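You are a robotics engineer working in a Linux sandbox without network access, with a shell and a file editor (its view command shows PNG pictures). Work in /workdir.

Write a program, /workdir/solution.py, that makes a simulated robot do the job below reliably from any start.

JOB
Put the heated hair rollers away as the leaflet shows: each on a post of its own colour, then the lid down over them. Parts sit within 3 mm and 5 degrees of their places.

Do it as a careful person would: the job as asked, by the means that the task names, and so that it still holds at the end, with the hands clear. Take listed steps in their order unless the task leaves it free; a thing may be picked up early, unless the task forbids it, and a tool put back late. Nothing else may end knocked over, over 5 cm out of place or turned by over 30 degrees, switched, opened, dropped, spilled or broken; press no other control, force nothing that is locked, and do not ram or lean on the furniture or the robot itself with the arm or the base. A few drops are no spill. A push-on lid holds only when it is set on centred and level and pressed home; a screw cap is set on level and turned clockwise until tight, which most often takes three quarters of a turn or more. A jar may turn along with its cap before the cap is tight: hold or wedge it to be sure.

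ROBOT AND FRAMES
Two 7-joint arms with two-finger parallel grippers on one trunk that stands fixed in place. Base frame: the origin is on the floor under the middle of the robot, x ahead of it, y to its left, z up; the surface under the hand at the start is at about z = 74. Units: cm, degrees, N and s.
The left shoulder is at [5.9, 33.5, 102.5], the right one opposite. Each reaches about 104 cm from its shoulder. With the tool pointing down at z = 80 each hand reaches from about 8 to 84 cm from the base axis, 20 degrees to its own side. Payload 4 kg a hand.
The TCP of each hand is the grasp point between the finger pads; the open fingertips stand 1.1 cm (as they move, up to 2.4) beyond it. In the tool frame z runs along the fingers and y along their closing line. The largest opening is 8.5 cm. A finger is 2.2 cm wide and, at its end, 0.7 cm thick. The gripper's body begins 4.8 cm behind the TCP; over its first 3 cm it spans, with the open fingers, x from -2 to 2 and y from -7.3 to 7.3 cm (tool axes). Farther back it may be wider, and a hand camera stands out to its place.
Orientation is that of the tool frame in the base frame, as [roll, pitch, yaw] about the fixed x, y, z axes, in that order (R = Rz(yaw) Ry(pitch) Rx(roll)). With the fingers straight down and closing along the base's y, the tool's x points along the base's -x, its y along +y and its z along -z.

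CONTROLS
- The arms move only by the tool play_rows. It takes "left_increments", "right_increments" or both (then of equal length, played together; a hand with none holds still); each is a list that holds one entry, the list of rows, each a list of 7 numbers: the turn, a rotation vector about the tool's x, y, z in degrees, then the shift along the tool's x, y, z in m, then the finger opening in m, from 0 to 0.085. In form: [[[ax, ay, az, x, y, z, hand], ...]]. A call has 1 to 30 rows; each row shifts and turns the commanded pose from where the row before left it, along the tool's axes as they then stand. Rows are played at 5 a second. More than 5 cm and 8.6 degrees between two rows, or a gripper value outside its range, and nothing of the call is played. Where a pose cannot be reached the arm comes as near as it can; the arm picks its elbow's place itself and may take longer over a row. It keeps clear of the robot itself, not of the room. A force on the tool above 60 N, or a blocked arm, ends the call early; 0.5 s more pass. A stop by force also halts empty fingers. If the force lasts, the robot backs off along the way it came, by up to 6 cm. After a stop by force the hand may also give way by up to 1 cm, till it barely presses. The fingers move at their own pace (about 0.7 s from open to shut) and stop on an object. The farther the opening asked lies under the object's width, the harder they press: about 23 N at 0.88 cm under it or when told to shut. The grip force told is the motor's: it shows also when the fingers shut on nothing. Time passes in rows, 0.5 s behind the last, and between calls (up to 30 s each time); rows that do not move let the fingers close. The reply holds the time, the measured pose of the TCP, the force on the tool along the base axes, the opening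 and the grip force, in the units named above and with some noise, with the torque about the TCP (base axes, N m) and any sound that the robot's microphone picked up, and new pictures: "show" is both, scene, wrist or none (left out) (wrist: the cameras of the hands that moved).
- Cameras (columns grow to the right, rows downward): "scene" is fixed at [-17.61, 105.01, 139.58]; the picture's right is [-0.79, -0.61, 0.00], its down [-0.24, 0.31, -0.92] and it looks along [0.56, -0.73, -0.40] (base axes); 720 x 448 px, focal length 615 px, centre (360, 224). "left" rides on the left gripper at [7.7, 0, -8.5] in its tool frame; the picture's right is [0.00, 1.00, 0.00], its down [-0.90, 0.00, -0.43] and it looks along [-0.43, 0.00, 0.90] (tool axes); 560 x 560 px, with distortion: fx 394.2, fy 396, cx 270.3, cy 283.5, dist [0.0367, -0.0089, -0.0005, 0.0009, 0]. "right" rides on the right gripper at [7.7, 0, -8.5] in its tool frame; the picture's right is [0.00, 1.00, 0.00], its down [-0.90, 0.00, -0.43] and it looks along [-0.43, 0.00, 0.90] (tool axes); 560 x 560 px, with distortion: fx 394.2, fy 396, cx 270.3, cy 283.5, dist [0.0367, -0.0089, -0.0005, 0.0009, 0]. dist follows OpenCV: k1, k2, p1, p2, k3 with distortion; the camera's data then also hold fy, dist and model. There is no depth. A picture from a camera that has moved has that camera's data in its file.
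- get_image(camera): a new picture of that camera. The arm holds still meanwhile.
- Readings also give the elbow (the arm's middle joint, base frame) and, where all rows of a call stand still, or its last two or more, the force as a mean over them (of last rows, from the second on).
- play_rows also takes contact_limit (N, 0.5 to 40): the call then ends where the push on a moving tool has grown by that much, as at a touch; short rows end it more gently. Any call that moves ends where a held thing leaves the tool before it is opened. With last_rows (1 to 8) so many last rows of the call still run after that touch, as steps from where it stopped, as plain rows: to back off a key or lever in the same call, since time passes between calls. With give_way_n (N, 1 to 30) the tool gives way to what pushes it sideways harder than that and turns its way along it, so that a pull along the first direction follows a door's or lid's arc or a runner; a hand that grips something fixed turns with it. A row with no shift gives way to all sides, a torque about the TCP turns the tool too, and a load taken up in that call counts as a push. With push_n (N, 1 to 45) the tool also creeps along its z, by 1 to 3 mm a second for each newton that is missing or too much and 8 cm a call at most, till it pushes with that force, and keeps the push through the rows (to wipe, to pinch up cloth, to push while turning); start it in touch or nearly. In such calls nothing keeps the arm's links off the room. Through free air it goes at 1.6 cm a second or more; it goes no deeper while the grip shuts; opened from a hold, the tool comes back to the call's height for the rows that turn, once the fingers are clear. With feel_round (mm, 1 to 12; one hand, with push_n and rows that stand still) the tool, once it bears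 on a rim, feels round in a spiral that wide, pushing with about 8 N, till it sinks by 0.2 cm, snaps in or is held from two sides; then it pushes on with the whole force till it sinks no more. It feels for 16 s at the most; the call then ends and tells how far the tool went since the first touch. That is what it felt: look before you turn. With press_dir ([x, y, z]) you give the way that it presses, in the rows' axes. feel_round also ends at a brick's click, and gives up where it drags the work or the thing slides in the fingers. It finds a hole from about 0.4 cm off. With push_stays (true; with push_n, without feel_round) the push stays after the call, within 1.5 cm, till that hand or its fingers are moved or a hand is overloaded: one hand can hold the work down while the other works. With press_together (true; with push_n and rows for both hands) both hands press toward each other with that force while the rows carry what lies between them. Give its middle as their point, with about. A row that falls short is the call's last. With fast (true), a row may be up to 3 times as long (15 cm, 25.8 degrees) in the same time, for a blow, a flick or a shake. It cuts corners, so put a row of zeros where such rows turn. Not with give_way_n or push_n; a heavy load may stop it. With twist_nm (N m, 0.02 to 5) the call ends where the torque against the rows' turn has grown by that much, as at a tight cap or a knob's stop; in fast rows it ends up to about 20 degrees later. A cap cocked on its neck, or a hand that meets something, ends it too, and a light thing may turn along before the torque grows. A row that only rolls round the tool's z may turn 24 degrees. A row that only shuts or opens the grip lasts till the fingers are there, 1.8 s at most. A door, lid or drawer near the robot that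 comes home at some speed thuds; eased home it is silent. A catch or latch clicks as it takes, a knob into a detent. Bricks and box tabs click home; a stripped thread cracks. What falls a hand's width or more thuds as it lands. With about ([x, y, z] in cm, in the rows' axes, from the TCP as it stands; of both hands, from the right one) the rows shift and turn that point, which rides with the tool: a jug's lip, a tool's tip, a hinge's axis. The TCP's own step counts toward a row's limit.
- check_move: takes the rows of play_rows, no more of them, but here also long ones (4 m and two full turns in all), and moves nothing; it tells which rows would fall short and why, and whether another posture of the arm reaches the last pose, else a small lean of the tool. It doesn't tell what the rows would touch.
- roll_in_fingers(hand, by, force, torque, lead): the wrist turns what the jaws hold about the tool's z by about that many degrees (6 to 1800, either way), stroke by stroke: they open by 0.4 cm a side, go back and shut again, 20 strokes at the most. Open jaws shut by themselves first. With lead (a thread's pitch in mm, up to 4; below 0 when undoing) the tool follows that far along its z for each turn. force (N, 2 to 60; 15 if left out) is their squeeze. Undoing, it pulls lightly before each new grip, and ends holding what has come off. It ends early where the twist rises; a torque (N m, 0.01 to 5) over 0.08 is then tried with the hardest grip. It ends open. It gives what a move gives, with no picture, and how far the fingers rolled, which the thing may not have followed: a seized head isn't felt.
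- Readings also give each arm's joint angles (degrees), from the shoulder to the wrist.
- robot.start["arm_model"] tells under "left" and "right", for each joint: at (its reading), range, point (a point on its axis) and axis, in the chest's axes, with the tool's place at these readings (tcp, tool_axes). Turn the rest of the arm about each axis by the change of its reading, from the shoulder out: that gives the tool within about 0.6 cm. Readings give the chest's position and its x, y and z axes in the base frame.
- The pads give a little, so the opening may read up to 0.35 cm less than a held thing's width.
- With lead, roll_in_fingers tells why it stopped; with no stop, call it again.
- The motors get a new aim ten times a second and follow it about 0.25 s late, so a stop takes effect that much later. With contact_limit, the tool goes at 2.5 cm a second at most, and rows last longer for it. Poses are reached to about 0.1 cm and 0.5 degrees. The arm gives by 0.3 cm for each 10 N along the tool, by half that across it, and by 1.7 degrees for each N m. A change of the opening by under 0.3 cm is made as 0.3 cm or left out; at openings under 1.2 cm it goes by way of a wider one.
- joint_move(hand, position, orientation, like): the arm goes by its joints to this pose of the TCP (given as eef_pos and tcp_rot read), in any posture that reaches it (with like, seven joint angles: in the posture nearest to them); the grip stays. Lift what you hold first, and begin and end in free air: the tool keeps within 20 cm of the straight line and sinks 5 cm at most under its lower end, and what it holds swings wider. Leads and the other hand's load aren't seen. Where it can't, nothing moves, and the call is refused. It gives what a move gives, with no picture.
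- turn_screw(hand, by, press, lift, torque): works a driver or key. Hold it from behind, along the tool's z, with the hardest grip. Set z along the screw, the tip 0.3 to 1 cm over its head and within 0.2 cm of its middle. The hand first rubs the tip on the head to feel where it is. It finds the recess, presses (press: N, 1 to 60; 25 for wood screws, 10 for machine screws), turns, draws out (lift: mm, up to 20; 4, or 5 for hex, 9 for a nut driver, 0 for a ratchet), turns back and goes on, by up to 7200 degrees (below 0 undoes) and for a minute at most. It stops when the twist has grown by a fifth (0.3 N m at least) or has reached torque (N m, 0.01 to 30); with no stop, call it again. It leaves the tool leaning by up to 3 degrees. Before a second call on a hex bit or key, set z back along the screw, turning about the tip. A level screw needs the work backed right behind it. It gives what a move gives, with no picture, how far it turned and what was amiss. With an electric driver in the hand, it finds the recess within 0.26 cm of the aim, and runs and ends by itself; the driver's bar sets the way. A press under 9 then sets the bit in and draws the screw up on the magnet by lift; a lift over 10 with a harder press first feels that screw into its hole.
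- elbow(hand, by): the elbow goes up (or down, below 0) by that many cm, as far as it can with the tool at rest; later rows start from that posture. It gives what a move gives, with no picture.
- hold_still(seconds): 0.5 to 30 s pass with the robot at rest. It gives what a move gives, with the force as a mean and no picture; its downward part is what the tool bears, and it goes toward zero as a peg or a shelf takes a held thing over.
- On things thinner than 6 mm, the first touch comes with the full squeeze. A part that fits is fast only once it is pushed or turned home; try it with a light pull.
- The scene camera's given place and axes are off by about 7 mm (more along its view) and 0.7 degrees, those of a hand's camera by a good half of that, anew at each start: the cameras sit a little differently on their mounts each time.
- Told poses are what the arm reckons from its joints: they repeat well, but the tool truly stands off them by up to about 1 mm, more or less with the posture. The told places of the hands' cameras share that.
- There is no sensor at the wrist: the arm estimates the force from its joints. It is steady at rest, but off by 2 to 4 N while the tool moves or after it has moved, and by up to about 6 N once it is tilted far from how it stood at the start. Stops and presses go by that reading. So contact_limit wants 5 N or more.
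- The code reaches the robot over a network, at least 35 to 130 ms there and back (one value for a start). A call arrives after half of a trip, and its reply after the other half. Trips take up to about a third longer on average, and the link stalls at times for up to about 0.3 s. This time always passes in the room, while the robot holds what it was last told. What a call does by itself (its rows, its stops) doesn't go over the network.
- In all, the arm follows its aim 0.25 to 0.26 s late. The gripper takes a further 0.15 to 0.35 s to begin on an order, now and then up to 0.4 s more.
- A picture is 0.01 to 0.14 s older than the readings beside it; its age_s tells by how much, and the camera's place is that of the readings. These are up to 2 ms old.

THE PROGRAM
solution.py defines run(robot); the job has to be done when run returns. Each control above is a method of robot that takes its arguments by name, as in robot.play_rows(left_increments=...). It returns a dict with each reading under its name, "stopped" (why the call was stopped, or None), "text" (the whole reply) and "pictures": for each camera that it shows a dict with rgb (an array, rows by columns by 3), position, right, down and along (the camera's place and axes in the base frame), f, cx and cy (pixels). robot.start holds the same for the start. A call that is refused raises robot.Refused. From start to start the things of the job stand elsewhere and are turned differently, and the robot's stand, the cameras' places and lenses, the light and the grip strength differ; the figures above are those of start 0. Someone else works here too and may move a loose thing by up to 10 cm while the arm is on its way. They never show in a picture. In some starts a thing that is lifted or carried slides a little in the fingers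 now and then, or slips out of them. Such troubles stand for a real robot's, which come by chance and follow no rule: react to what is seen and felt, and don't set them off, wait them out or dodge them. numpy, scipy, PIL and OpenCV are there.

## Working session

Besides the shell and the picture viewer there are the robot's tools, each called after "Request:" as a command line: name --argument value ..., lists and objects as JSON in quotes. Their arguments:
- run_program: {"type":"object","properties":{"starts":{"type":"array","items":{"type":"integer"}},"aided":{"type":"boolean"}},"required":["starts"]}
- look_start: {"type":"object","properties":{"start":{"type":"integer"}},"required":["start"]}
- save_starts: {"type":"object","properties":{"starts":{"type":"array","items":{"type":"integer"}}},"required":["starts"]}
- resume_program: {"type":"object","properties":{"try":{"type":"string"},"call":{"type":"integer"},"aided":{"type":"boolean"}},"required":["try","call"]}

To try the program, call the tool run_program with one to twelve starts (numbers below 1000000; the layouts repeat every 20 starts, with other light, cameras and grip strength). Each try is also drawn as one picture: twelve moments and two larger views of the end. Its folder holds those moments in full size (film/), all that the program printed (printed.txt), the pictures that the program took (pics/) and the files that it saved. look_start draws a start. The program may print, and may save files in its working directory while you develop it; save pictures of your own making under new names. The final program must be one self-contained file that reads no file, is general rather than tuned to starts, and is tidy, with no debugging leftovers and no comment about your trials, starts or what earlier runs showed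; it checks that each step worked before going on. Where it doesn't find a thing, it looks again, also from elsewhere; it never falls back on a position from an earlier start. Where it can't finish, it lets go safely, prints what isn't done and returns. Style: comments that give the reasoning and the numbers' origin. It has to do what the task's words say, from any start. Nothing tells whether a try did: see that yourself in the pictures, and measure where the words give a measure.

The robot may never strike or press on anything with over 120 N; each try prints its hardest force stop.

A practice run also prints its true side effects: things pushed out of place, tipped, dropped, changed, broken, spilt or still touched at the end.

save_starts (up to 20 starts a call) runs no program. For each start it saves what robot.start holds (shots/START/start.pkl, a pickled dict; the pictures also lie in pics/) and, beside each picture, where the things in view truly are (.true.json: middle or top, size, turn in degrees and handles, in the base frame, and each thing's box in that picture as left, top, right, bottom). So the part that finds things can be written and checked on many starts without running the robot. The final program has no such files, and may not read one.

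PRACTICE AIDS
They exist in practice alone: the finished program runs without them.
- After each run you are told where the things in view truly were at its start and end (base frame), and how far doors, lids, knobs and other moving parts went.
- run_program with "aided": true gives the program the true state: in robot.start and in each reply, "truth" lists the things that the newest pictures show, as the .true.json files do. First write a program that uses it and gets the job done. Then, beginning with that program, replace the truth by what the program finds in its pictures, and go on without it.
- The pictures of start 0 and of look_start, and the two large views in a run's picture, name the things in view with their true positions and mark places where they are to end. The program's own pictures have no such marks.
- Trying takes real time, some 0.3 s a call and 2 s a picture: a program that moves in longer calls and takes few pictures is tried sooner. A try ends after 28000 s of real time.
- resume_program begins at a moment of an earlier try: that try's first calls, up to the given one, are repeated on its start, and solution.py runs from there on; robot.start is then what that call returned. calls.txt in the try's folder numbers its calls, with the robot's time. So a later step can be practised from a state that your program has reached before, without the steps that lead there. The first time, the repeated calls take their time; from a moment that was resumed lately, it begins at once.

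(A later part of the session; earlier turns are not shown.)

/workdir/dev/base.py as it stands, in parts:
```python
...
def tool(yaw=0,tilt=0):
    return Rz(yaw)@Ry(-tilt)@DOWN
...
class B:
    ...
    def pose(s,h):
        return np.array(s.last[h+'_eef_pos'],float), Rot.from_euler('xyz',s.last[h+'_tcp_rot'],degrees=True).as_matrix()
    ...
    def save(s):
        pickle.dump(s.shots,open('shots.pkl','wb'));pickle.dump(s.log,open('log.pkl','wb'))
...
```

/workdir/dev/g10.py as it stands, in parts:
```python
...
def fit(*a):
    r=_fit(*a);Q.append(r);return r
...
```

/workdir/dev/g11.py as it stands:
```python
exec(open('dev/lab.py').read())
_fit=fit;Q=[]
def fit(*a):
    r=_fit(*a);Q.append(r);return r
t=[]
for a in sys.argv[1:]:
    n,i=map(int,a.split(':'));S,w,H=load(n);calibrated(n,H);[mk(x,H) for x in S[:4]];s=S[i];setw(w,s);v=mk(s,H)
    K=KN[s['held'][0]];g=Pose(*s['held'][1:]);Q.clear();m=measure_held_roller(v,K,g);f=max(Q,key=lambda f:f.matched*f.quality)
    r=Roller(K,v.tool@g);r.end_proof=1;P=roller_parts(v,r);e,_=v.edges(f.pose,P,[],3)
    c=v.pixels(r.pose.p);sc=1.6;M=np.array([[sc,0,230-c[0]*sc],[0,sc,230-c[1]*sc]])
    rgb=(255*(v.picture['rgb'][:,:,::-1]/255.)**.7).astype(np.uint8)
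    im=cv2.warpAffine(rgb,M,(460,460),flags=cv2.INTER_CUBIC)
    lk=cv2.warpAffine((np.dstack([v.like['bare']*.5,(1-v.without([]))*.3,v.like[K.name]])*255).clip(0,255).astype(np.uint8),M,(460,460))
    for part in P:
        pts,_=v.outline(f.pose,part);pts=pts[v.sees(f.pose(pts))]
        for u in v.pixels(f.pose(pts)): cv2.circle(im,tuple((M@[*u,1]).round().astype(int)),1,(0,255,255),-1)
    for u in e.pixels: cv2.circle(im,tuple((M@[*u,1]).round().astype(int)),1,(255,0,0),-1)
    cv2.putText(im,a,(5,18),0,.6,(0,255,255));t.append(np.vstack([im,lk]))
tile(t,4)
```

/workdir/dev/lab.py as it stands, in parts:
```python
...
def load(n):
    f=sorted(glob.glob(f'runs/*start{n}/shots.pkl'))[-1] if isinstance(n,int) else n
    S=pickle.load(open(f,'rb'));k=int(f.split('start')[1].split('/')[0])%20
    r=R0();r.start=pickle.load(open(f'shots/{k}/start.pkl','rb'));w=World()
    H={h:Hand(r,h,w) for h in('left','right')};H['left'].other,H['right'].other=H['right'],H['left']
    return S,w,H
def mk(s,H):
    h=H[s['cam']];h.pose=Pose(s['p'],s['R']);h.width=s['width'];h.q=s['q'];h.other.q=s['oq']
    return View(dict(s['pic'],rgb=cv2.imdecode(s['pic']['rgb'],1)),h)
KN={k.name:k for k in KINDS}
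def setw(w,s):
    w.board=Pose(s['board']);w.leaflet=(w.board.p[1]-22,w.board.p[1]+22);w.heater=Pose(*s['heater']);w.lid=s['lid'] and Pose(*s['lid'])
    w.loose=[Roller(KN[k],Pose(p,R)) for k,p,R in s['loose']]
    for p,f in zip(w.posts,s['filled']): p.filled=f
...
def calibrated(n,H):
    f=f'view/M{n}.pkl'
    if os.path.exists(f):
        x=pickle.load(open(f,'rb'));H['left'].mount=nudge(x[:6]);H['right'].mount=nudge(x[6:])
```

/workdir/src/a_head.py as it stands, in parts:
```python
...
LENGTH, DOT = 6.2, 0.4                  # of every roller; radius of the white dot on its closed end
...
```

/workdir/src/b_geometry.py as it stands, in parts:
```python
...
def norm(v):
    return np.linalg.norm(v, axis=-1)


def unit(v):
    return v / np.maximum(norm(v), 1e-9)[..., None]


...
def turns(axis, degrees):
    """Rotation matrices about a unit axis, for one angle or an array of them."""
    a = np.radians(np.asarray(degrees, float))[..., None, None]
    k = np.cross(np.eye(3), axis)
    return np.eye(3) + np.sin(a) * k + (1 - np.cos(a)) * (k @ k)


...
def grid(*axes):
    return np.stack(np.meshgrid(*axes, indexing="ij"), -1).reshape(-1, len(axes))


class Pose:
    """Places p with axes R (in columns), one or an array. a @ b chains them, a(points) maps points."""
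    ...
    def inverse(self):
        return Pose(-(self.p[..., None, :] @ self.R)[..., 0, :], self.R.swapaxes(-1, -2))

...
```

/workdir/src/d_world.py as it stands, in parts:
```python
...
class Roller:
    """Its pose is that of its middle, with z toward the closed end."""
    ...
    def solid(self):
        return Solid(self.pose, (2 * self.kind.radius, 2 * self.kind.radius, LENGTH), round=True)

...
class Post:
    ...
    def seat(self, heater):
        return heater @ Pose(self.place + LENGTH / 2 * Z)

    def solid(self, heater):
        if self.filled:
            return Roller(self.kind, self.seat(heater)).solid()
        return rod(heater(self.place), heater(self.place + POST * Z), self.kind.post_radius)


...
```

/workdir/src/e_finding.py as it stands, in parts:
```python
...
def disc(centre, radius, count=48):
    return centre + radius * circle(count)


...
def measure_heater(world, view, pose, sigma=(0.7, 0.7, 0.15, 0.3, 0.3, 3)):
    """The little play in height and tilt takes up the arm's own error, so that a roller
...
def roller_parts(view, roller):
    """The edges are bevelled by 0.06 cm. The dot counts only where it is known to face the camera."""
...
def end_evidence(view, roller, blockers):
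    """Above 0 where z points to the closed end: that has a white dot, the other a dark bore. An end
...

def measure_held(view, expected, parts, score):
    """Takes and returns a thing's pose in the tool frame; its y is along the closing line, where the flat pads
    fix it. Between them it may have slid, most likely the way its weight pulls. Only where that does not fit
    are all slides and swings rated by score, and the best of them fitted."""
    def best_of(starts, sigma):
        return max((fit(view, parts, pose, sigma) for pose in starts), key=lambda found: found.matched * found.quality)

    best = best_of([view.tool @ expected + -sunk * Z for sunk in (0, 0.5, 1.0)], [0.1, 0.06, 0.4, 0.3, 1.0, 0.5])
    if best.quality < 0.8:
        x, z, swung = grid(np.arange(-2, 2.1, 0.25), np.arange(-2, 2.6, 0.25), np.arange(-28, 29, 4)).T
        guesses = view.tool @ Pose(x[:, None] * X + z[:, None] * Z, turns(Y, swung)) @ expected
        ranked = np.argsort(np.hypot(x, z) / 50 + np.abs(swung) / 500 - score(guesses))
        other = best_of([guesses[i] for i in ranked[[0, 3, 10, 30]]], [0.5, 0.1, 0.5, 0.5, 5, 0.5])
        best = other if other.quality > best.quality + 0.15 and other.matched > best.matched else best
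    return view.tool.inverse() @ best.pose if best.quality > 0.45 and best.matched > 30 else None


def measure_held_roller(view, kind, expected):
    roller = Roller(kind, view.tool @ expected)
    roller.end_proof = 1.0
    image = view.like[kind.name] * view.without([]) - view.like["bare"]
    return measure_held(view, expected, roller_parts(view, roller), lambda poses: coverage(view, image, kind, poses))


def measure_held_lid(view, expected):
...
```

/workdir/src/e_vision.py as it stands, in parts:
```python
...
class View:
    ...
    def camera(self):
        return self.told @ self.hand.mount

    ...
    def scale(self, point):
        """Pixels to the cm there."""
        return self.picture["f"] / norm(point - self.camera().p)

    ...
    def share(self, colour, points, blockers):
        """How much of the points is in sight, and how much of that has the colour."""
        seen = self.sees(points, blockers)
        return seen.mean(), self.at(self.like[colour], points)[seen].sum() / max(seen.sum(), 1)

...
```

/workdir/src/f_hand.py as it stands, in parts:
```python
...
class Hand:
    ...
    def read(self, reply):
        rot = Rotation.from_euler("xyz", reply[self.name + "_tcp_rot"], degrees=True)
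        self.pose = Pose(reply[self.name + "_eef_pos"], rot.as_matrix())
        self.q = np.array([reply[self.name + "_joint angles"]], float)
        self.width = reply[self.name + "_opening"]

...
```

```bash
cd /workdir; cat view/o1.txt view/o2.txt
```

```text
21 95 lid gripped err [-0.01 -0.03 -0.02] tilt 0.4 0 yaw 0.1 m [-0.1  -0.01 11.31] q 0.93 112 heater None
21 96 lid over err [ 0.   -0.04 -0.04] tilt 0.3 0 yaw 0.4 m [-0.12  0.03 11.29] q 0.90 106 heater [-0.02  0.03 -0.01]
21 97 lid low err [ 0.    0.05 -0.03] tilt 0.3 0 yaw -0.0 m [-0.1   0.   11.28] q 0.93 112 heater [-0.01 -0.01  0.03]
22 16 over purple lean 15 slide 0.1 err [ 0.12 -0.01 -0.03] tilt 0.4 0 q 0.69 m 62 
22 76 over teal lean 45 slide 0.1 err [ 0.24 -0.07 -0.08] tilt 0.1 0 q 0.91 m 70 
22 77 low teal lean 45 slide 0.2 err [ 0.23 -0.   -0.03] tilt 0.5 0 q 0.92 m 71 
22 86 over teal lean 45 slide 0.2 err [ 0.27 -0.06 -0.02] tilt 0.6 0 q 0.86 m 65 
22 87 low teal lean 45 slide 0.2 err [ 0.3  -0.03 -0.03] tilt 0.8 0 q 0.94 m 72 
22 92 lid gripped err [ 0.06 -0.11 -0.02] tilt 0.4 0 yaw 0.5 m [ 0.13 -0.1  11.29] q 0.93 128 heater None
22 93 lid over err [-0.03 -0.07  0.01] tilt 0.3 0 yaw 0.6 m [ 0.16 -0.07 11.27] q 0.93 125 heater [-0.03 -0.    0.01]
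22 94 lid low err [-0.04 -0.06  0.04] tilt 0.4 0 yaw 0.7 m [ 0.17 -0.11 11.26] q 0.89 123 heater [-0.01 -0.1   0.2 ]
23 35 over purple lean 15 slide 0.1 err [-0.03 -0.02  0.09] tilt 0.3 0 q 0.67 m 58 
23 36 low purple lean 15 slide 0.1 err [ 0.17 -0.01  0.12] tilt 2.0 0 q 0.63 m 58 
23 46 low pink lean 15 slide 0.0 err [0.09 0.06 0.2 ] tilt 1.9 0 q 0.74 m 56 
23 75 low teal lean 0 slide 0.5 err [0.   0.03 0.01] tilt 0.2 0 q 0.69 m 47 
23 80 low teal lean 15 slide 0.1 err [ 0.03 -0.04 -0.11] tilt 0.2 0 q 0.70 m 43 
23 89 over teal lean 42 slide 0.1 err [ 0.01 -0.05 -0.27] tilt 0.1 1 q 0.82 m 46 
23 90 low teal lean 42 slide 0.1 err [ 0.05 -0.09 -0.32] tilt 0.1 1 q 0.82 m 47 
23 95 lid gripped err [ 0.11 -0.04  0.02] tilt 0.1 0 yaw 0.1 m [ 0.04 -0.02 11.31] q 0.91 117 heater None
23 96 lid over err [ 0.1  -0.01 -0.01] tilt 0.2 0 yaw -0.2 m [-0.01 -0.   11.25] q 0.94 119 heater [0.01 0.   0.01]
23 97 lid low err [0.1  0.05 0.01] tilt 0.2 0 yaw 0.3 m [-0.01 -0.01 11.22] q 0.91 117 heater [0.02 0.02 0.02]
25 46 over pink lean 45 slide 0.0 err [ 0.26  0.   -0.15] tilt 1.6 1 q 0.93 m 75 
25 47 low pink lean 45 slide 0.0 err [ 0.27  0.05 -0.17] tilt 1.7 1 q 0.93 m 72 
25 56 over pink lean 45 slide 0.1 err [ 0.21  0.01 -0.11] tilt 1.2 1 q 0.88 m 69 
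25 57 low pink lean 45 slide 0.1 err [ 0.07  0.07 -0.2 ] tilt 0.6 1 q 0.84 m 68 
25 92 lid gripped err [ 0.02  0.03 -0.08] tilt 0.2 0 yaw -0.1 m [ 0.05  0.02 11.12] q 0.97 136 heater None
25 93 lid over err [ 0.07 -0.03 -0.13] tilt 0.2 0 yaw -0.4 m [ 0.05 -0.02 11.13] q 0.84 119 heater [-0.    0.01  0.06]
25 94 lid low err [ 0.04  0.07 -0.06] tilt 0.2 0 yaw -0.0 m [ 0.07  0.07 11.19] q 0.86 132 heater [-0.05  0.    0.08]
26 15 low purple lean 15 slide 0.1 err [ 0.06 -0.07  0.04] tilt 2.2 0 q 0.69 m 72 
26 45 low pink lean 15 slide 0.2 err [ 0.19 -0.08  0.07] tilt 2.0 0 q 0.88 m 68 
26 84 over teal lean 45 slide 0.2 err [ 0.25  0.13 -0.09] tilt 0.3 1 q 0.87 m 69 
26 85 low teal lean 45 slide 0.1 err [ 0.24  0.05 -0.12] tilt 0.2 1 q 0.90 m 66 
26 90 lid gripped err [-0.03 -0.11 -0.01] tilt 0.1 0 yaw 0.2 m [-0.02 -0.02 11.29] q 0.95 105 heater None
26 91 lid over err [ 0.08 -0.04 -0.02] tilt 0.3 0 yaw -0.1 m [-0.   -0.06 11.28] q 0.83 91 heater [ 0.07 -0.1   0.04]
26 92 lid low err [ 0.04 -0.07 -0.03] tilt 0.2 0 yaw -0.0 m [-0.02  0.04 11.38] q 0.93 99 heater [ 0.07 -0.08  0.05]
[[-0.16 -0.14 -0.14 -0.92  0.02  0.68  0.02]
 [-0.08 -0.07 -0.05 -0.36  0.05  0.74  0.02]
 [-0.   -0.01  0.02  0.35  0.09  0.88  0.03]
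 [ 0.1   0.05  0.12  0.83  0.18  0.94  0.11]
 [ 0.19  0.08  0.3   2.25  0.63  0.98  0.12]]
27 27 low purple lean 90 slide 0.1 err [-0.08  0.25 -0.08] tilt 90.2 89 q 0.63 m 70 
27 51 over pink lean 45 slide 0.0 err [ 0.18 -0.07 -0.11] tilt 1.6 0 q 0.94 m 76 
27 97 lid gripped err [ 0.06 -0.09 -0.02] tilt 0.1 0 yaw -0.1 m [ 0.04 -0.06 11.31] q 0.91 118 heater None
27 98 lid over err [ 0.03 -0.06  0.03] tilt 0.3 0 yaw 0.1 m [ 0.04 -0.05 11.32] q 0.95 124 heater [0.04 0.   0.02]
27 99 lid low err [ 0.11 -0.02  0.  ] tilt 0.3 0 yaw 0.1 m [ 0.06 -0.04 11.27] q 0.95 123 heater [ 0.05 -0.02  0.05]
29 91 lid gripped err [ 0.06  0.01 -0.02] tilt 0.1 0 yaw 0.0 m [ 0.02  0.01 11.31] q 0.91 117 heater None
29 92 lid over err [ 0.05 -0.04 -0.05] tilt 0.2 0 yaw 0.2 m [ 0.02 -0.08 11.28] q 0.74 95 heater [ 0.05 -0.08  0.12]
29 93 lid low err [ 0.07 -0.07 -0.04] tilt 0.1 0 yaw 0.2 m [ 0.07 -0.03 11.34] q 0.81 105 heater [ 0.02 -0.1   0.1 ]
33 44 over purple lean 0 slide 0.1 err [0.   0.01 0.13] tilt 0.4 0 q 0.59 m 56 
33 45 low purple lean 0 slide 0.1 err [-0.02 -0.    0.13] tilt 0.4 0 q 0.57 m 55 
34 70 low teal lean 0 slide 0.1 err [0.05 0.09 0.05] tilt 0.4 0 q 0.68 m 47 
34 80 low teal lean 15 slide 0.1 err [-0.14 -0.12 -0.31] tilt 1.0 0 q 0.95 m 50 
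34 85 lid gripped err [-0.   -0.01 -0.01] tilt 0.3 0 yaw -0.3 m [ 0.04  0.04 11.31] q 0.88 106 heater None
34 86 lid over err [ 0.08 -0.01 -0.04] tilt 0.4 0 yaw -0.1 m [ 0.11 -0.01 11.32] q 0.95 114 heater [0.05 0.04 0.01]
34 87 lid low err [ 0.06  0.03 -0.03] tilt 0.3 0 yaw 0.0 m [ 0.08  0.04 11.29] q 0.91 112 heater [-0.    0.01  0.04]
39 12 low purple lean 15 slide 0.1 err [-0.02 -0.16  0.16] tilt 2.3 0 q 0.73 m 66 
39 16 over purple lean 15 slide 0.1 err [-0.1   0.05  0.02] tilt 0.4 1 q 0.57 m 45 
39 17 low purple lean 15 slide 0.1 err [0.12 0.19 0.18] tilt 3.9 1 q 0.48 m 42 
39 36 over purple lean 45 slide 0.2 err [-0.11  0.15 -0.09] tilt 0.3 1 q 0.83 m 71 
39 61 over pink lean 45 slide 0.1 err [0.28 0.06 0.01] tilt 1.6 1 q 0.84 m 73 
39 96 over teal lean 45 slide 0.2 err [ 0.22  0.06 -0.2 ] tilt 0.5 1 q 0.85 m 62 
39 102 lid gripped err [ 0.02  0.04 -0.1 ] tilt 0.0 0 yaw -0.3 m [ 0.03  0.06 11.29] q 0.87 108 heater None
39 103 lid over err [-0.    0.01 -0.09] tilt 0.5 0 yaw 0.1 m [ 0.06  0.05 11.29] q 0.85 117 heater [-0.03 -0.01  0.11]
39 104 lid low err [-0.02  0.02 -0.01] tilt 0.4 0 yaw 0.1 m [ 0.07  0.08 11.34] q 0.85 115 heater [-0.04 -0.01  0.13]
[[-0.23 -0.11 -0.13 -0.82  0.02  0.57  0.02]
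 [-0.08 -0.07 -0.09 -0.5   0.05  0.76  0.02]
 [-0.   -0.   -0.01  0.36  0.09  0.87  0.03]
 [ 0.07  0.06  0.08  1.16  0.17  0.94  0.1 ]
 [ 0.16  0.11  0.23  2.36  0.26  0.97  0.11]]
```

```bash
cd /workdir; export OMP_NUM_THREADS=1; python dev/g11.py 22:87 25:46 39:61 26:85
```

```text
(no output)
```

View /workdir/view/a.jpg

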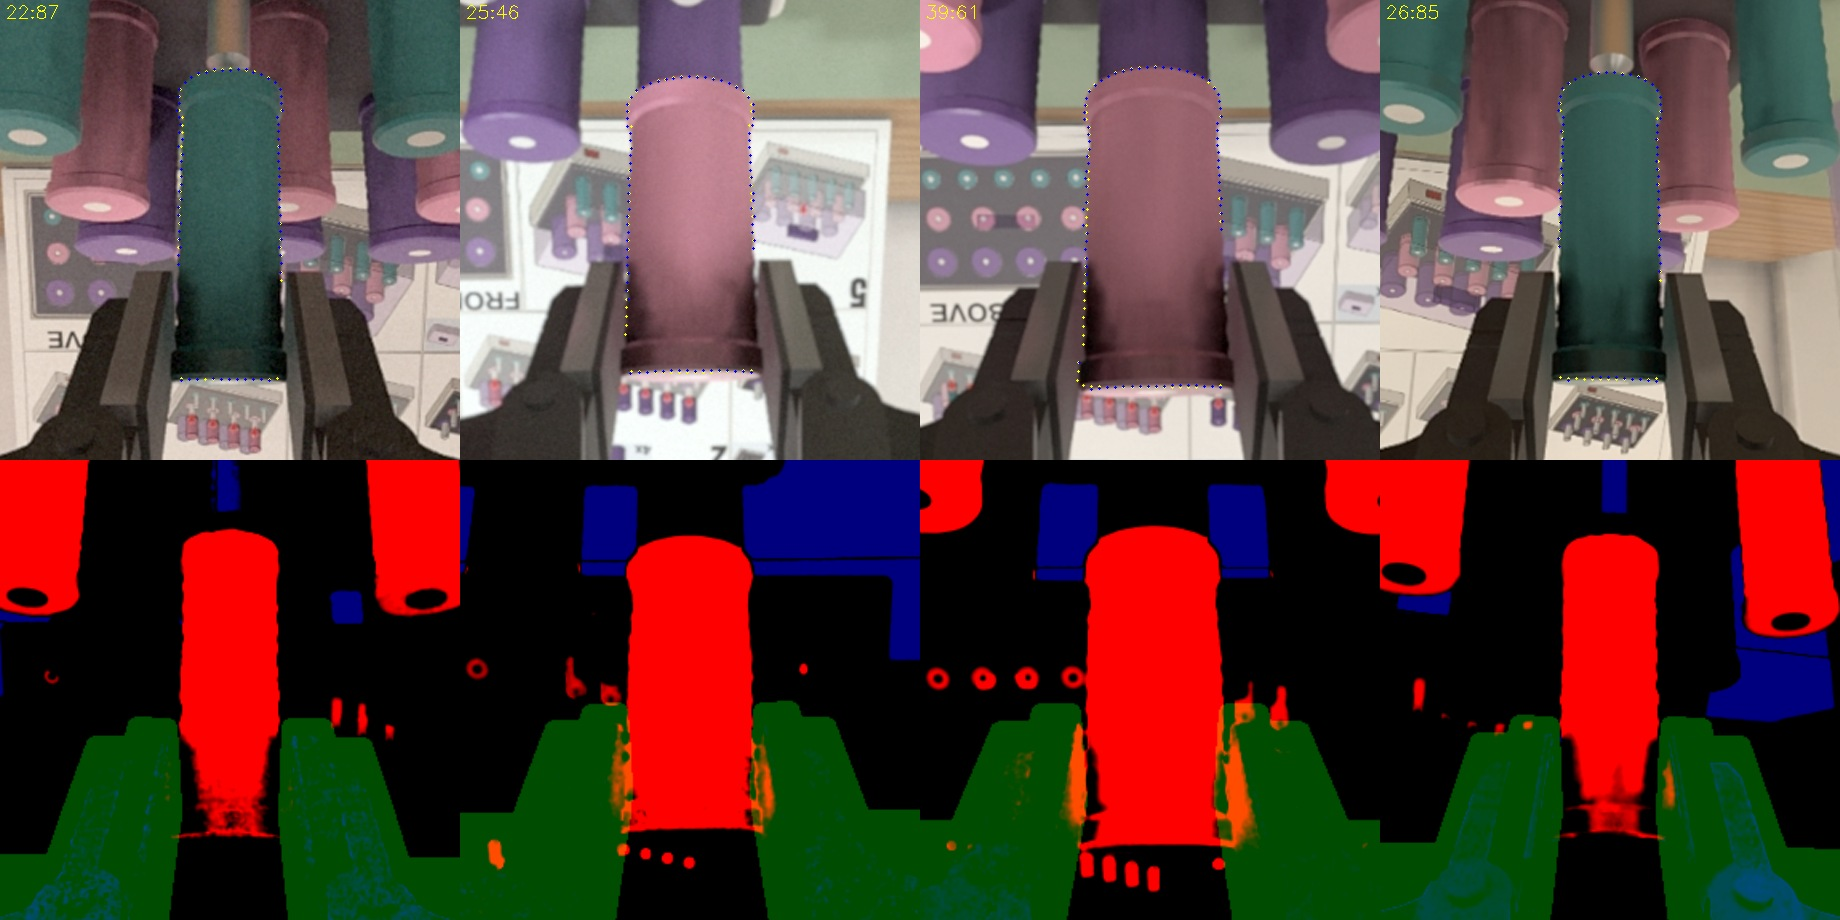

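```bash
cd /workdir; python - <<'E'
s=open('src/e_finding.py').read()
i=s.index('def measure_held(view')
s=s[:i]+'''def measure_held(view, expected, parts, score):
    """Takes and returns a thing's pose in the tool frame; its y is along the closing line, where the flat pads
    fix it. Between them it may have slid, most likely the way its weight pulls. Only where that does not fit
    are all slides and swings rated by score, and the best of them fitted."""
    def best_of(starts, sigma):
        return max((fit(view, parts, pose, sigma) for pose in starts), key=lambda found: found.matched * found.quality)

    held = view.tool @ expected
    best = best_of([held + -sunk * Z for sunk in (0, 0.5, 1.0)], [0.1, 0.06, 0.4, 0.3, 1.0, 0.5])
    if best.quality < 0.8:
        x, z, swung = grid(np.arange(-2, 2.1, 0.25), np.arange(-2, 2.6, 0.25), np.arange(-28, 29, 4)).T
        guesses = view.tool @ Pose(x[:, None] * X + z[:, None] * Z, turns(Y, swung)) @ expected
        ranked = np.argsort(np.hypot(x, z) / 50 + np.abs(swung) / 500 - score(guesses))
        other = best_of([guesses[i] for i in ranked[[0, 3, 10, 30]]], [0.5, 0.1, 0.5, 0.5, 5, 0.5])
        best = other if other.quality > best.quality + 0.15 and other.matched > best.matched else best
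    if best.quality < 0.45 or best.matched < 30:
        return None
    # The picture gives the distance to 2 % only (0.17 cm), the grip the sideways place to 0.1 cm: weigh the two.
    sight = unit(best.pose.p - view.camera().p)
    farther = (held.p - best.pose.p)[:2] @ sight[:2] / (sight[:2] @ sight[:2] + (0.1 / 0.17) ** 2)
    return view.tool.inverse() @ (best.pose + np.clip(farther, -0.3, 0.3) * sight)


'''+s[s.index('def measure_held_roller'):]
open('src/e_finding.py','w').write(s)
E
export OMP_NUM_THREADS=1; python dev/g10.py "STARTS[:5]" > view/o1.txt 2>&1 & python dev/g10.py "STARTS[5:]" > view/o2.txt 2>&1; wait; cat view/o1.txt view/o2.txt | grep -v lid
python dev/g4.py "STARTS[:3]" hover,near > view/o1.txt 2>&1 & python dev/g4.py "STARTS[3:6]" hover,near > view/o2.txt 2>&1; wait; cat view/o1.txt view/o2.txt | cut -c1-220
```

```text
[[-0.13 -0.14 -0.15 -0.92  0.02  0.68  0.02]
 [-0.07 -0.07 -0.06 -0.36  0.05  0.74  0.02]
 [ 0.01 -0.01  0.02  0.35  0.09  0.88  0.03]
 [ 0.08  0.05  0.1   0.83  0.18  0.94  0.11]
 [ 0.17  0.08  0.22  2.25  0.63  0.98  0.12]]
[[-0.15 -0.11 -0.14 -0.82  0.02  0.57  0.02]
 [-0.07 -0.07 -0.09 -0.5   0.05  0.76  0.02]
 [-0.01 -0.   -0.    0.36  0.09  0.87  0.03]
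 [ 0.07  0.06  0.08  1.16  0.17  0.94  0.1 ]
 [ 0.13  0.11  0.17  2.36  0.26  0.97  0.12]]
21 8 near [('miss', 'teal', [50.2, 1.4, 78.1], True)]
21 12 hover [('miss', 'teal', [76.8, 19.6, 78.1], True)]
21 57 hover [('miss', 'teal', [78.0, -18.5, 78.1], True)]
21 58 near [('miss', 'pink', [79.2, -12.2, 78.1], True)]
22 9 hover [('miss', 'pink', [44.1, -14.6, 77.1], True)]
22 10 near [('miss', 'teal', [49.2, -20.6, 78.1], True)]
22 40 near [('miss', 'teal', [49.2, -20.6, 78.1], True)]
22 49 hover [('miss', 'teal', [49.2, -20.6, 78.1], True)]
23 13 hover [('miss', 'teal', [74.0, -12.2, 78.1], True)]
23 23 hover [('miss', 'teal', [65.9, -20.5, 78.1], True)]
23 39 near [('miss', 'teal', [74.0, -12.2, 78.1], True)]
23 44 near [('miss', 'teal', [65.9, -20.5, 78.1], True)]
{'ok': 167, 'miss': 12, 'false': 0, 'views': 100} 0.31368668151
1 0 1 d [0.29 0.29 0.29] ang [0.01 0.01 0.01] proof [0.36 0.36 0.36]
1 9 6 d [0.1  0.16 0.18] ang [0.02 0.04 0.04] proof [0.63 0.98 1.  ]
1 14 123 d [0.07 0.14 0.39] ang [0.02 0.04 2.14] proof [1. 1. 1.]
0 9 2 d [0.1  0.12 0.12] ang [0.27 0.41 0.44] proof [0.06 0.29 0.51]
0 14 35 d [0.13 0.2  0.32] ang [0.4  0.84 1.09] proof [0.  0.6 1. ]
25 39 hover [('FALSE', 'teal', [59.4, -19.5, 76.2], False, 4.2, 1.0), ('miss', 'teal', [59.4, -23.2, 78.1], True)]
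25 40 near [('miss', 'pink', [50.8, -34.2, 75.5], False)]
25 70 near [('miss', 'teal', [78.4, -21.5, 78.1], True)]
26 8 near [('miss', 'pink', [43.6, -3.2, 77.1], True), ('miss', 'teal', [51.9, -1.1, 78.1], True)]
26 12 hover [('miss', 'pink', [77.9, -9.5, 78.1], True)]
26 13 near [('miss', 'purple', [57.5, -10.1, 78.1], True)]
26 17 hover [('miss', 'teal', [53.9, -19.7, 75.1], False)]
26 27 hover [('miss', 'pink', [65.6, -18.1, 75.5], False), ('miss', 'teal', [61.1, 3.3, 78.1], True)]
26 28 near [('FALSE', 'teal', [53.8, -1.6, 76.2], False, 2.7, 0.86), ('miss', 'pink', [65.6, -18.1, 75.5], False), ('miss', 'teal', [51.9, -1.1, 78.1], True)]
26 53 near [('FALSE', 'teal', [51.9, -1.0, 76.9], True, 1.2, 0.86), ('miss', 'teal', [51.9, -1.1, 78.1], True)]
27 10 near [('miss', 'purple', [56.6, -25.3, 78.1], True)]
27 15 near [('miss', 'pink', [57.0, -34.3, 75.5], False)]
27 19 hover [('FALSE', 'teal', [74.7, -22.4, 76.2], False, 2.0, 0.72)]
27 20 near [('miss', 'teal', [75.4, -17.0, 78.1], True)]
27 24 hover [('miss', 'pink', [49.1, -27.2, 78.1], True)]
27 29 hover [('FALSE', 'pink', [57.1, -33.1, 75.4], False, 1.2, 0.69)]
27 39 hover [('FALSE', 'teal', [75.0, -16.6, 76.6], True, 1.6, 0.86), ('miss', 'teal', [75.4, -17.0, 78.1], True)]
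27 55 near [('miss', 'pink', [78.7, -34.1, 75.5], False)]
{'ok': 171, 'miss': 19, 'false': 6, 'views': 98} 0.3399880616530612
1 0 1 d [0.17 0.17 0.17] ang [0.01 0.01 0.01] proof [0.42 0.42 0.42]
1 9 5 d [0.11 0.41 0.6 ] ang [0.03 0.73 1.19] proof [0.62 1.   1.  ]
1 14 117 d [0.05 0.12 0.68] ang [0.03 0.05 2.13] proof [1. 1. 1.]
0 14 48 d [0.1  0.14 0.95] ang [ 0.47  0.68 16.45] proof [0.   0.37 1.  ]
```

```bash
cd /workdir; ls runs; grep -A6 "lid low" runs/006_start2[123]/printed.txt | cut -c1-230
cat > dev/g13.py <<'E'
exec(open('dev/lab.py').read())
rows=[]
for n in eval(sys.argv[1]):
    S,w,H=load(n);calibrated(n,H);[mk(x,H) for x in S[:4]]
    for i,s in enumerate(S):
        if s['tag'] not in('after','check','calib','over','hover') or n==33 and i>69: continue
        setw(w,s);v=mk(s,H)
        if s['held']: v.load=[Roller(KN[s['held'][0]],v.tool@Pose(*s['held'][1:])).solid()]
        h=measure_heater(w,v,w.heater)
        if not h: continue
        w.heater=h
        for j,post in enumerate(w.posts):
            r=Roller(post.kind,post.seat(h))
            bl=v.load+[o.solid(h+-.3*Z) for o in w.posts if o is not post]+[o.solid() for o in w.loose]
            top=r.pose(disc(LENGTH/2*Z,.7*post.kind.radius,12))
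            sight,col=v.share(post.kind.name,top,bl)
            if sight<1: continue
            f=fit(v,roller_parts(v,r),r.pose,[.1,.1,.1,1,1,0],bl)
            ev=end_evidence(v,Roller(post.kind,f.pose),bl);ev0=end_evidence(v,r,bl)
            c=r.pose(LENGTH/2*Z);fac=unit(v.camera().p-c)[2]
            rows.append((n,i,j,post.filled,col,f.quality,f.matched,norm(f.pose.p-r.pose.p),ev,ev0,min(1,fac*DOT*v.scale(c)/3),s['tag'] in('after','check')))
np.save(sys.argv[2],np.array(rows,float))
E
export OMP_NUM_THREADS=1; python dev/g13.py "STARTS[:5]" view/r1.npy & python dev/g13.py "STARTS[5:]" view/r2.npy; wait
python - <<'E'
import numpy as np
np.set_printoptions(precision=2,suppress=True,linewidth=200)
R=np.vstack([np.load('/workdir/view/r1.npy'),np.load('/workdir/view/r2.npy')])
for f in(1,0):
    B=R[R[:,3]==f];print(f,len(B),'col q matched d ev ev0 evmax');print(np.percentile(B[:,4:11],[0,.5,2,10,50,90,98,99.5,100],axis=0))
B=R[R[:,3]==0];print(B[(B[:,4]>.5)&(B[:,8]>.3)&(B[:,5]>.35)])
B=R[R[:,3]==1];print(B[(B[:,4]<.3)|(B[:,8]<.3)|(B[:,5]<.45)|(B[:,7]>.3)][:40])
E
```

```text
002_start0
003_start15
004_start15
005_start0
005_start2
006_start21
006_start22
006_start23
006_start25
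006_start26
006_start27
006_start29
006_start33
006_start34
006_start39
runs/006_start21/printed.txt:look 97 lid low
runs/006_start21/printed.txt-   508.2 play_ l n=11 8 [61.9, 20.78, 89.73] [-179.9, 0.0, -85.3] F [1.6, -1.6, 0.9] w 1.6 [ 24  44  23  72 -17  68  85] ["stopped in row 10 (left hand): the force on the tool changed by as much as was
runs/006_start21/printed.txt-left to go [-0.02 -0.03  0.03]
runs/006_start21/printed.txt-   510.9 play_ l n=11 30 [61.9, 20.77, 89.72] [-179.9, 0.0, -85.2] F [-7.4, 0.7, 24.7] w 1.6 [ 24  44  23  72 -17  68  85] 
runs/006_start21/printed.txt-left to go [-0.02 -0.04  0.02]
runs/006_start21/printed.txt-   512.9 play_ l n=1  [61.92, 20.76, 89.73] [-179.9, -0.1, -85.2] F [1.9, -1.0, 1.4] w 4.03 [ 24  44  23  72 -17  68  85] 
runs/006_start21/printed.txt-   514.3 play_ l n=4  [61.96, 20.86, 101.65] [-180.0, 0.0, -84.7] F [1.0, -0.5, 1.7] w 4.03 [ 22  39  23  58 -14  86  81] 
--
runs/006_start22/printed.txt:look 94 lid low
runs/006_start22/printed.txt-   521.0 play_ l n=11 8 [58.57, 5.05, 89.7] [180.0, 0.2, -90.0] F [-1.9, -0.6, 2.4] w 1.6 [ 14  50 -30  64  24  72  47] ["stopped in row 10 (left hand): the force on the tool changed by as much as was 
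runs/006_start22/printed.txt-left to go [-0.05  0.05  0.  ]
runs/006_start22/printed.txt-   523.8 play_ l n=11 30 [58.56, 5.05, 89.68] [-179.9, 0.2, -90.0] F [-9.5, 5.2, 25.0] w 1.6 [ 14  50 -30  64  24  72  47] 
runs/006_start22/printed.txt-left to go [-0.06  0.05 -0.02]
runs/006_start22/printed.txt-   526.0 play_ l n=1  [58.56, 5.06, 89.68] [180.0, 0.1, -90.0] F [0.7, 0.0, 2.8] w 4.05 [ 14  50 -30  64  24  72  47] 
runs/006_start22/printed.txt-   527.4 play_ l n=4  [58.7, 5.07, 101.74] [-179.9, 0.1, -90.0] F [0.4, 0.3, 0.3] w 4.05 [ 16  45 -31  49  22  90  51] 
--
runs/006_start23/printed.txt:look 97 lid low
runs/006_start23/printed.txt-   539.5 play_ l n=11 8 [63.54, 17.47, 89.68] [179.9, -0.3, 8.2] F [-1.6, 2.4, -0.6] w 1.61 [ 19  46   9  66  -7  69 -19] ["stopped in row 11 (left hand): the force on the tool changed by as much as wa
runs/006_start23/printed.txt-left to go [ 0.02  0.09 -0.02]
runs/006_start23/printed.txt-   542.3 play_ l n=11 30 [63.53, 17.45, 89.67] [179.8, -0.5, 8.2] F [-7.6, 4.1, 23.1] w 1.61 [ 20  46   9  66  -7  69 -19] 
runs/006_start23/printed.txt-left to go [ 0.01  0.07 -0.03]
runs/006_start23/printed.txt-   543.9 play_ l n=1  [63.56, 17.43, 89.64] [179.9, -0.5, 8.1] F [0.9, -0.2, -0.3] w 4.03 [ 20  46   9  66  -7  68 -19] 
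runs/006_start23/printed.txt-   546.0 play_ l n=4  [63.61, 17.25, 101.57] [-179.9, 0.4, 8.1] F [-0.7, 1.3, -0.2] w 4.03 [ 19  43   9  49  -6  89 -20] 
1 966 col q matched d ev ev0 evmax
[[  0.     0.4    8.     0.    -0.05   0.25   0.25]
 [  0.08   0.62  14.     0.01   0.3    0.3    0.3 ]
 [  0.55   0.74  24.3    0.01   0.38   0.39   0.39]
 [  0.97   0.85  40.     0.02   0.83   0.84   0.83]
 [  1.     0.93  56.     0.05   1.     1.     1.  ]
 [  1.     0.98  71.     0.1    1.     1.     1.  ]
 [  1.     1.    86.7    0.15   1.     1.     1.  ]
 [  1.     1.    95.52   0.19   1.     1.     1.  ]
 [  1.     1.   101.     0.35   1.     1.     1.  ]]
0 1371 col q matched d ev ev0 evmax
[[ 0.    0.    0.    0.   -1.   -1.    0.21]
 [ 0.    0.    0.    0.   -1.   -1.    0.26]
 [ 0.    0.    0.    0.   -0.85 -1.    0.33]
 [ 0.    0.2  10.    0.04 -0.21 -0.5   1.  ]
 [ 0.    0.34 19.    0.16  0.62 -0.    1.  ]
 [ 0.32  0.48 26.    0.3   1.    1.    1.  ]
 [ 0.5   0.54 29.    0.38  1.    1.    1.  ]
 [ 0.56  0.56 30.    0.48  1.    1.    1.  ]
 [ 0.9   0.58 33.    0.8   1.    1.    1.  ]]
[[23.    4.    4.    0.    0.52  0.49 22.    0.12  1.    1.    1.    0.  ]
 [26.    5.    6.    0.    0.51  0.38 21.    0.15  1.    1.    1.    0.  ]
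 [39.    5.    6.    0.    0.51  0.4  21.    0.12  1.    1.    1.    0.  ]
 [39.    7.   11.    0.    0.5   0.43 16.    0.05  1.    1.    1.    0.  ]]
[[23.   37.    1.    1.    0.13  0.59 35.    0.03  1.    1.    1.    1.  ]
 [23.   64.    1.    1.    0.17  0.79 50.    0.05  1.    1.    1.    0.  ]
 [23.   66.    1.    1.    0.08  0.64 45.    0.03  1.    1.    1.    1.  ]
 [23.   71.    1.    1.    0.25  0.62 41.    0.05  1.    1.    1.    1.  ]
 [23.   91.    9.    1.    0.28  0.74 38.    0.01  1.    1.    1.    1.  ]
 [27.   53.    0.    1.    0.28  0.63 33.    0.35 -0.05  0.5   0.5   1.  ]
 [29.   35.    2.    1.    0.02  0.45 19.    0.04  1.    1.    1.    0.  ]
 [29.   37.    2.    1.    0.04  0.57 37.    0.06  1.    1.    1.    1.  ]
 [29.   55.    2.    1.    0.04  0.68 55.    0.03  1.    1.    1.    0.  ]
 [29.   57.    2.    1.    0.01  0.67 49.    0.03  1.    1.    1.    1.  ]
 [29.   60.    3.    1.    0.21  0.66 51.    0.07  1.    1.    1.    0.  ]
 [29.   80.    7.    1.    0.96  0.88 14.    0.05  0.3   0.3   0.3   0.  ]
 [29.   80.   11.    1.    0.72  0.85 11.    0.05  0.29  0.29  0.29  0.  ]
 [29.   80.   12.    1.    0.67  0.89 17.    0.06  0.26  0.26  0.26  0.  ]
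 [33.   46.    2.    1.    0.    0.66 37.    0.11  1.    1.    1.    1.  ]
 [33.   46.    3.    1.    0.08  0.66 33.    0.03  1.    1.    1.    1.  ]
 [39.   21.    0.    1.    0.91  0.92 22.    0.05  0.25  0.25  0.25  0.  ]
 [39.   38.    3.    1.    0.32  0.4   8.    0.08  0.53  0.54  0.54  1.  ]]
```

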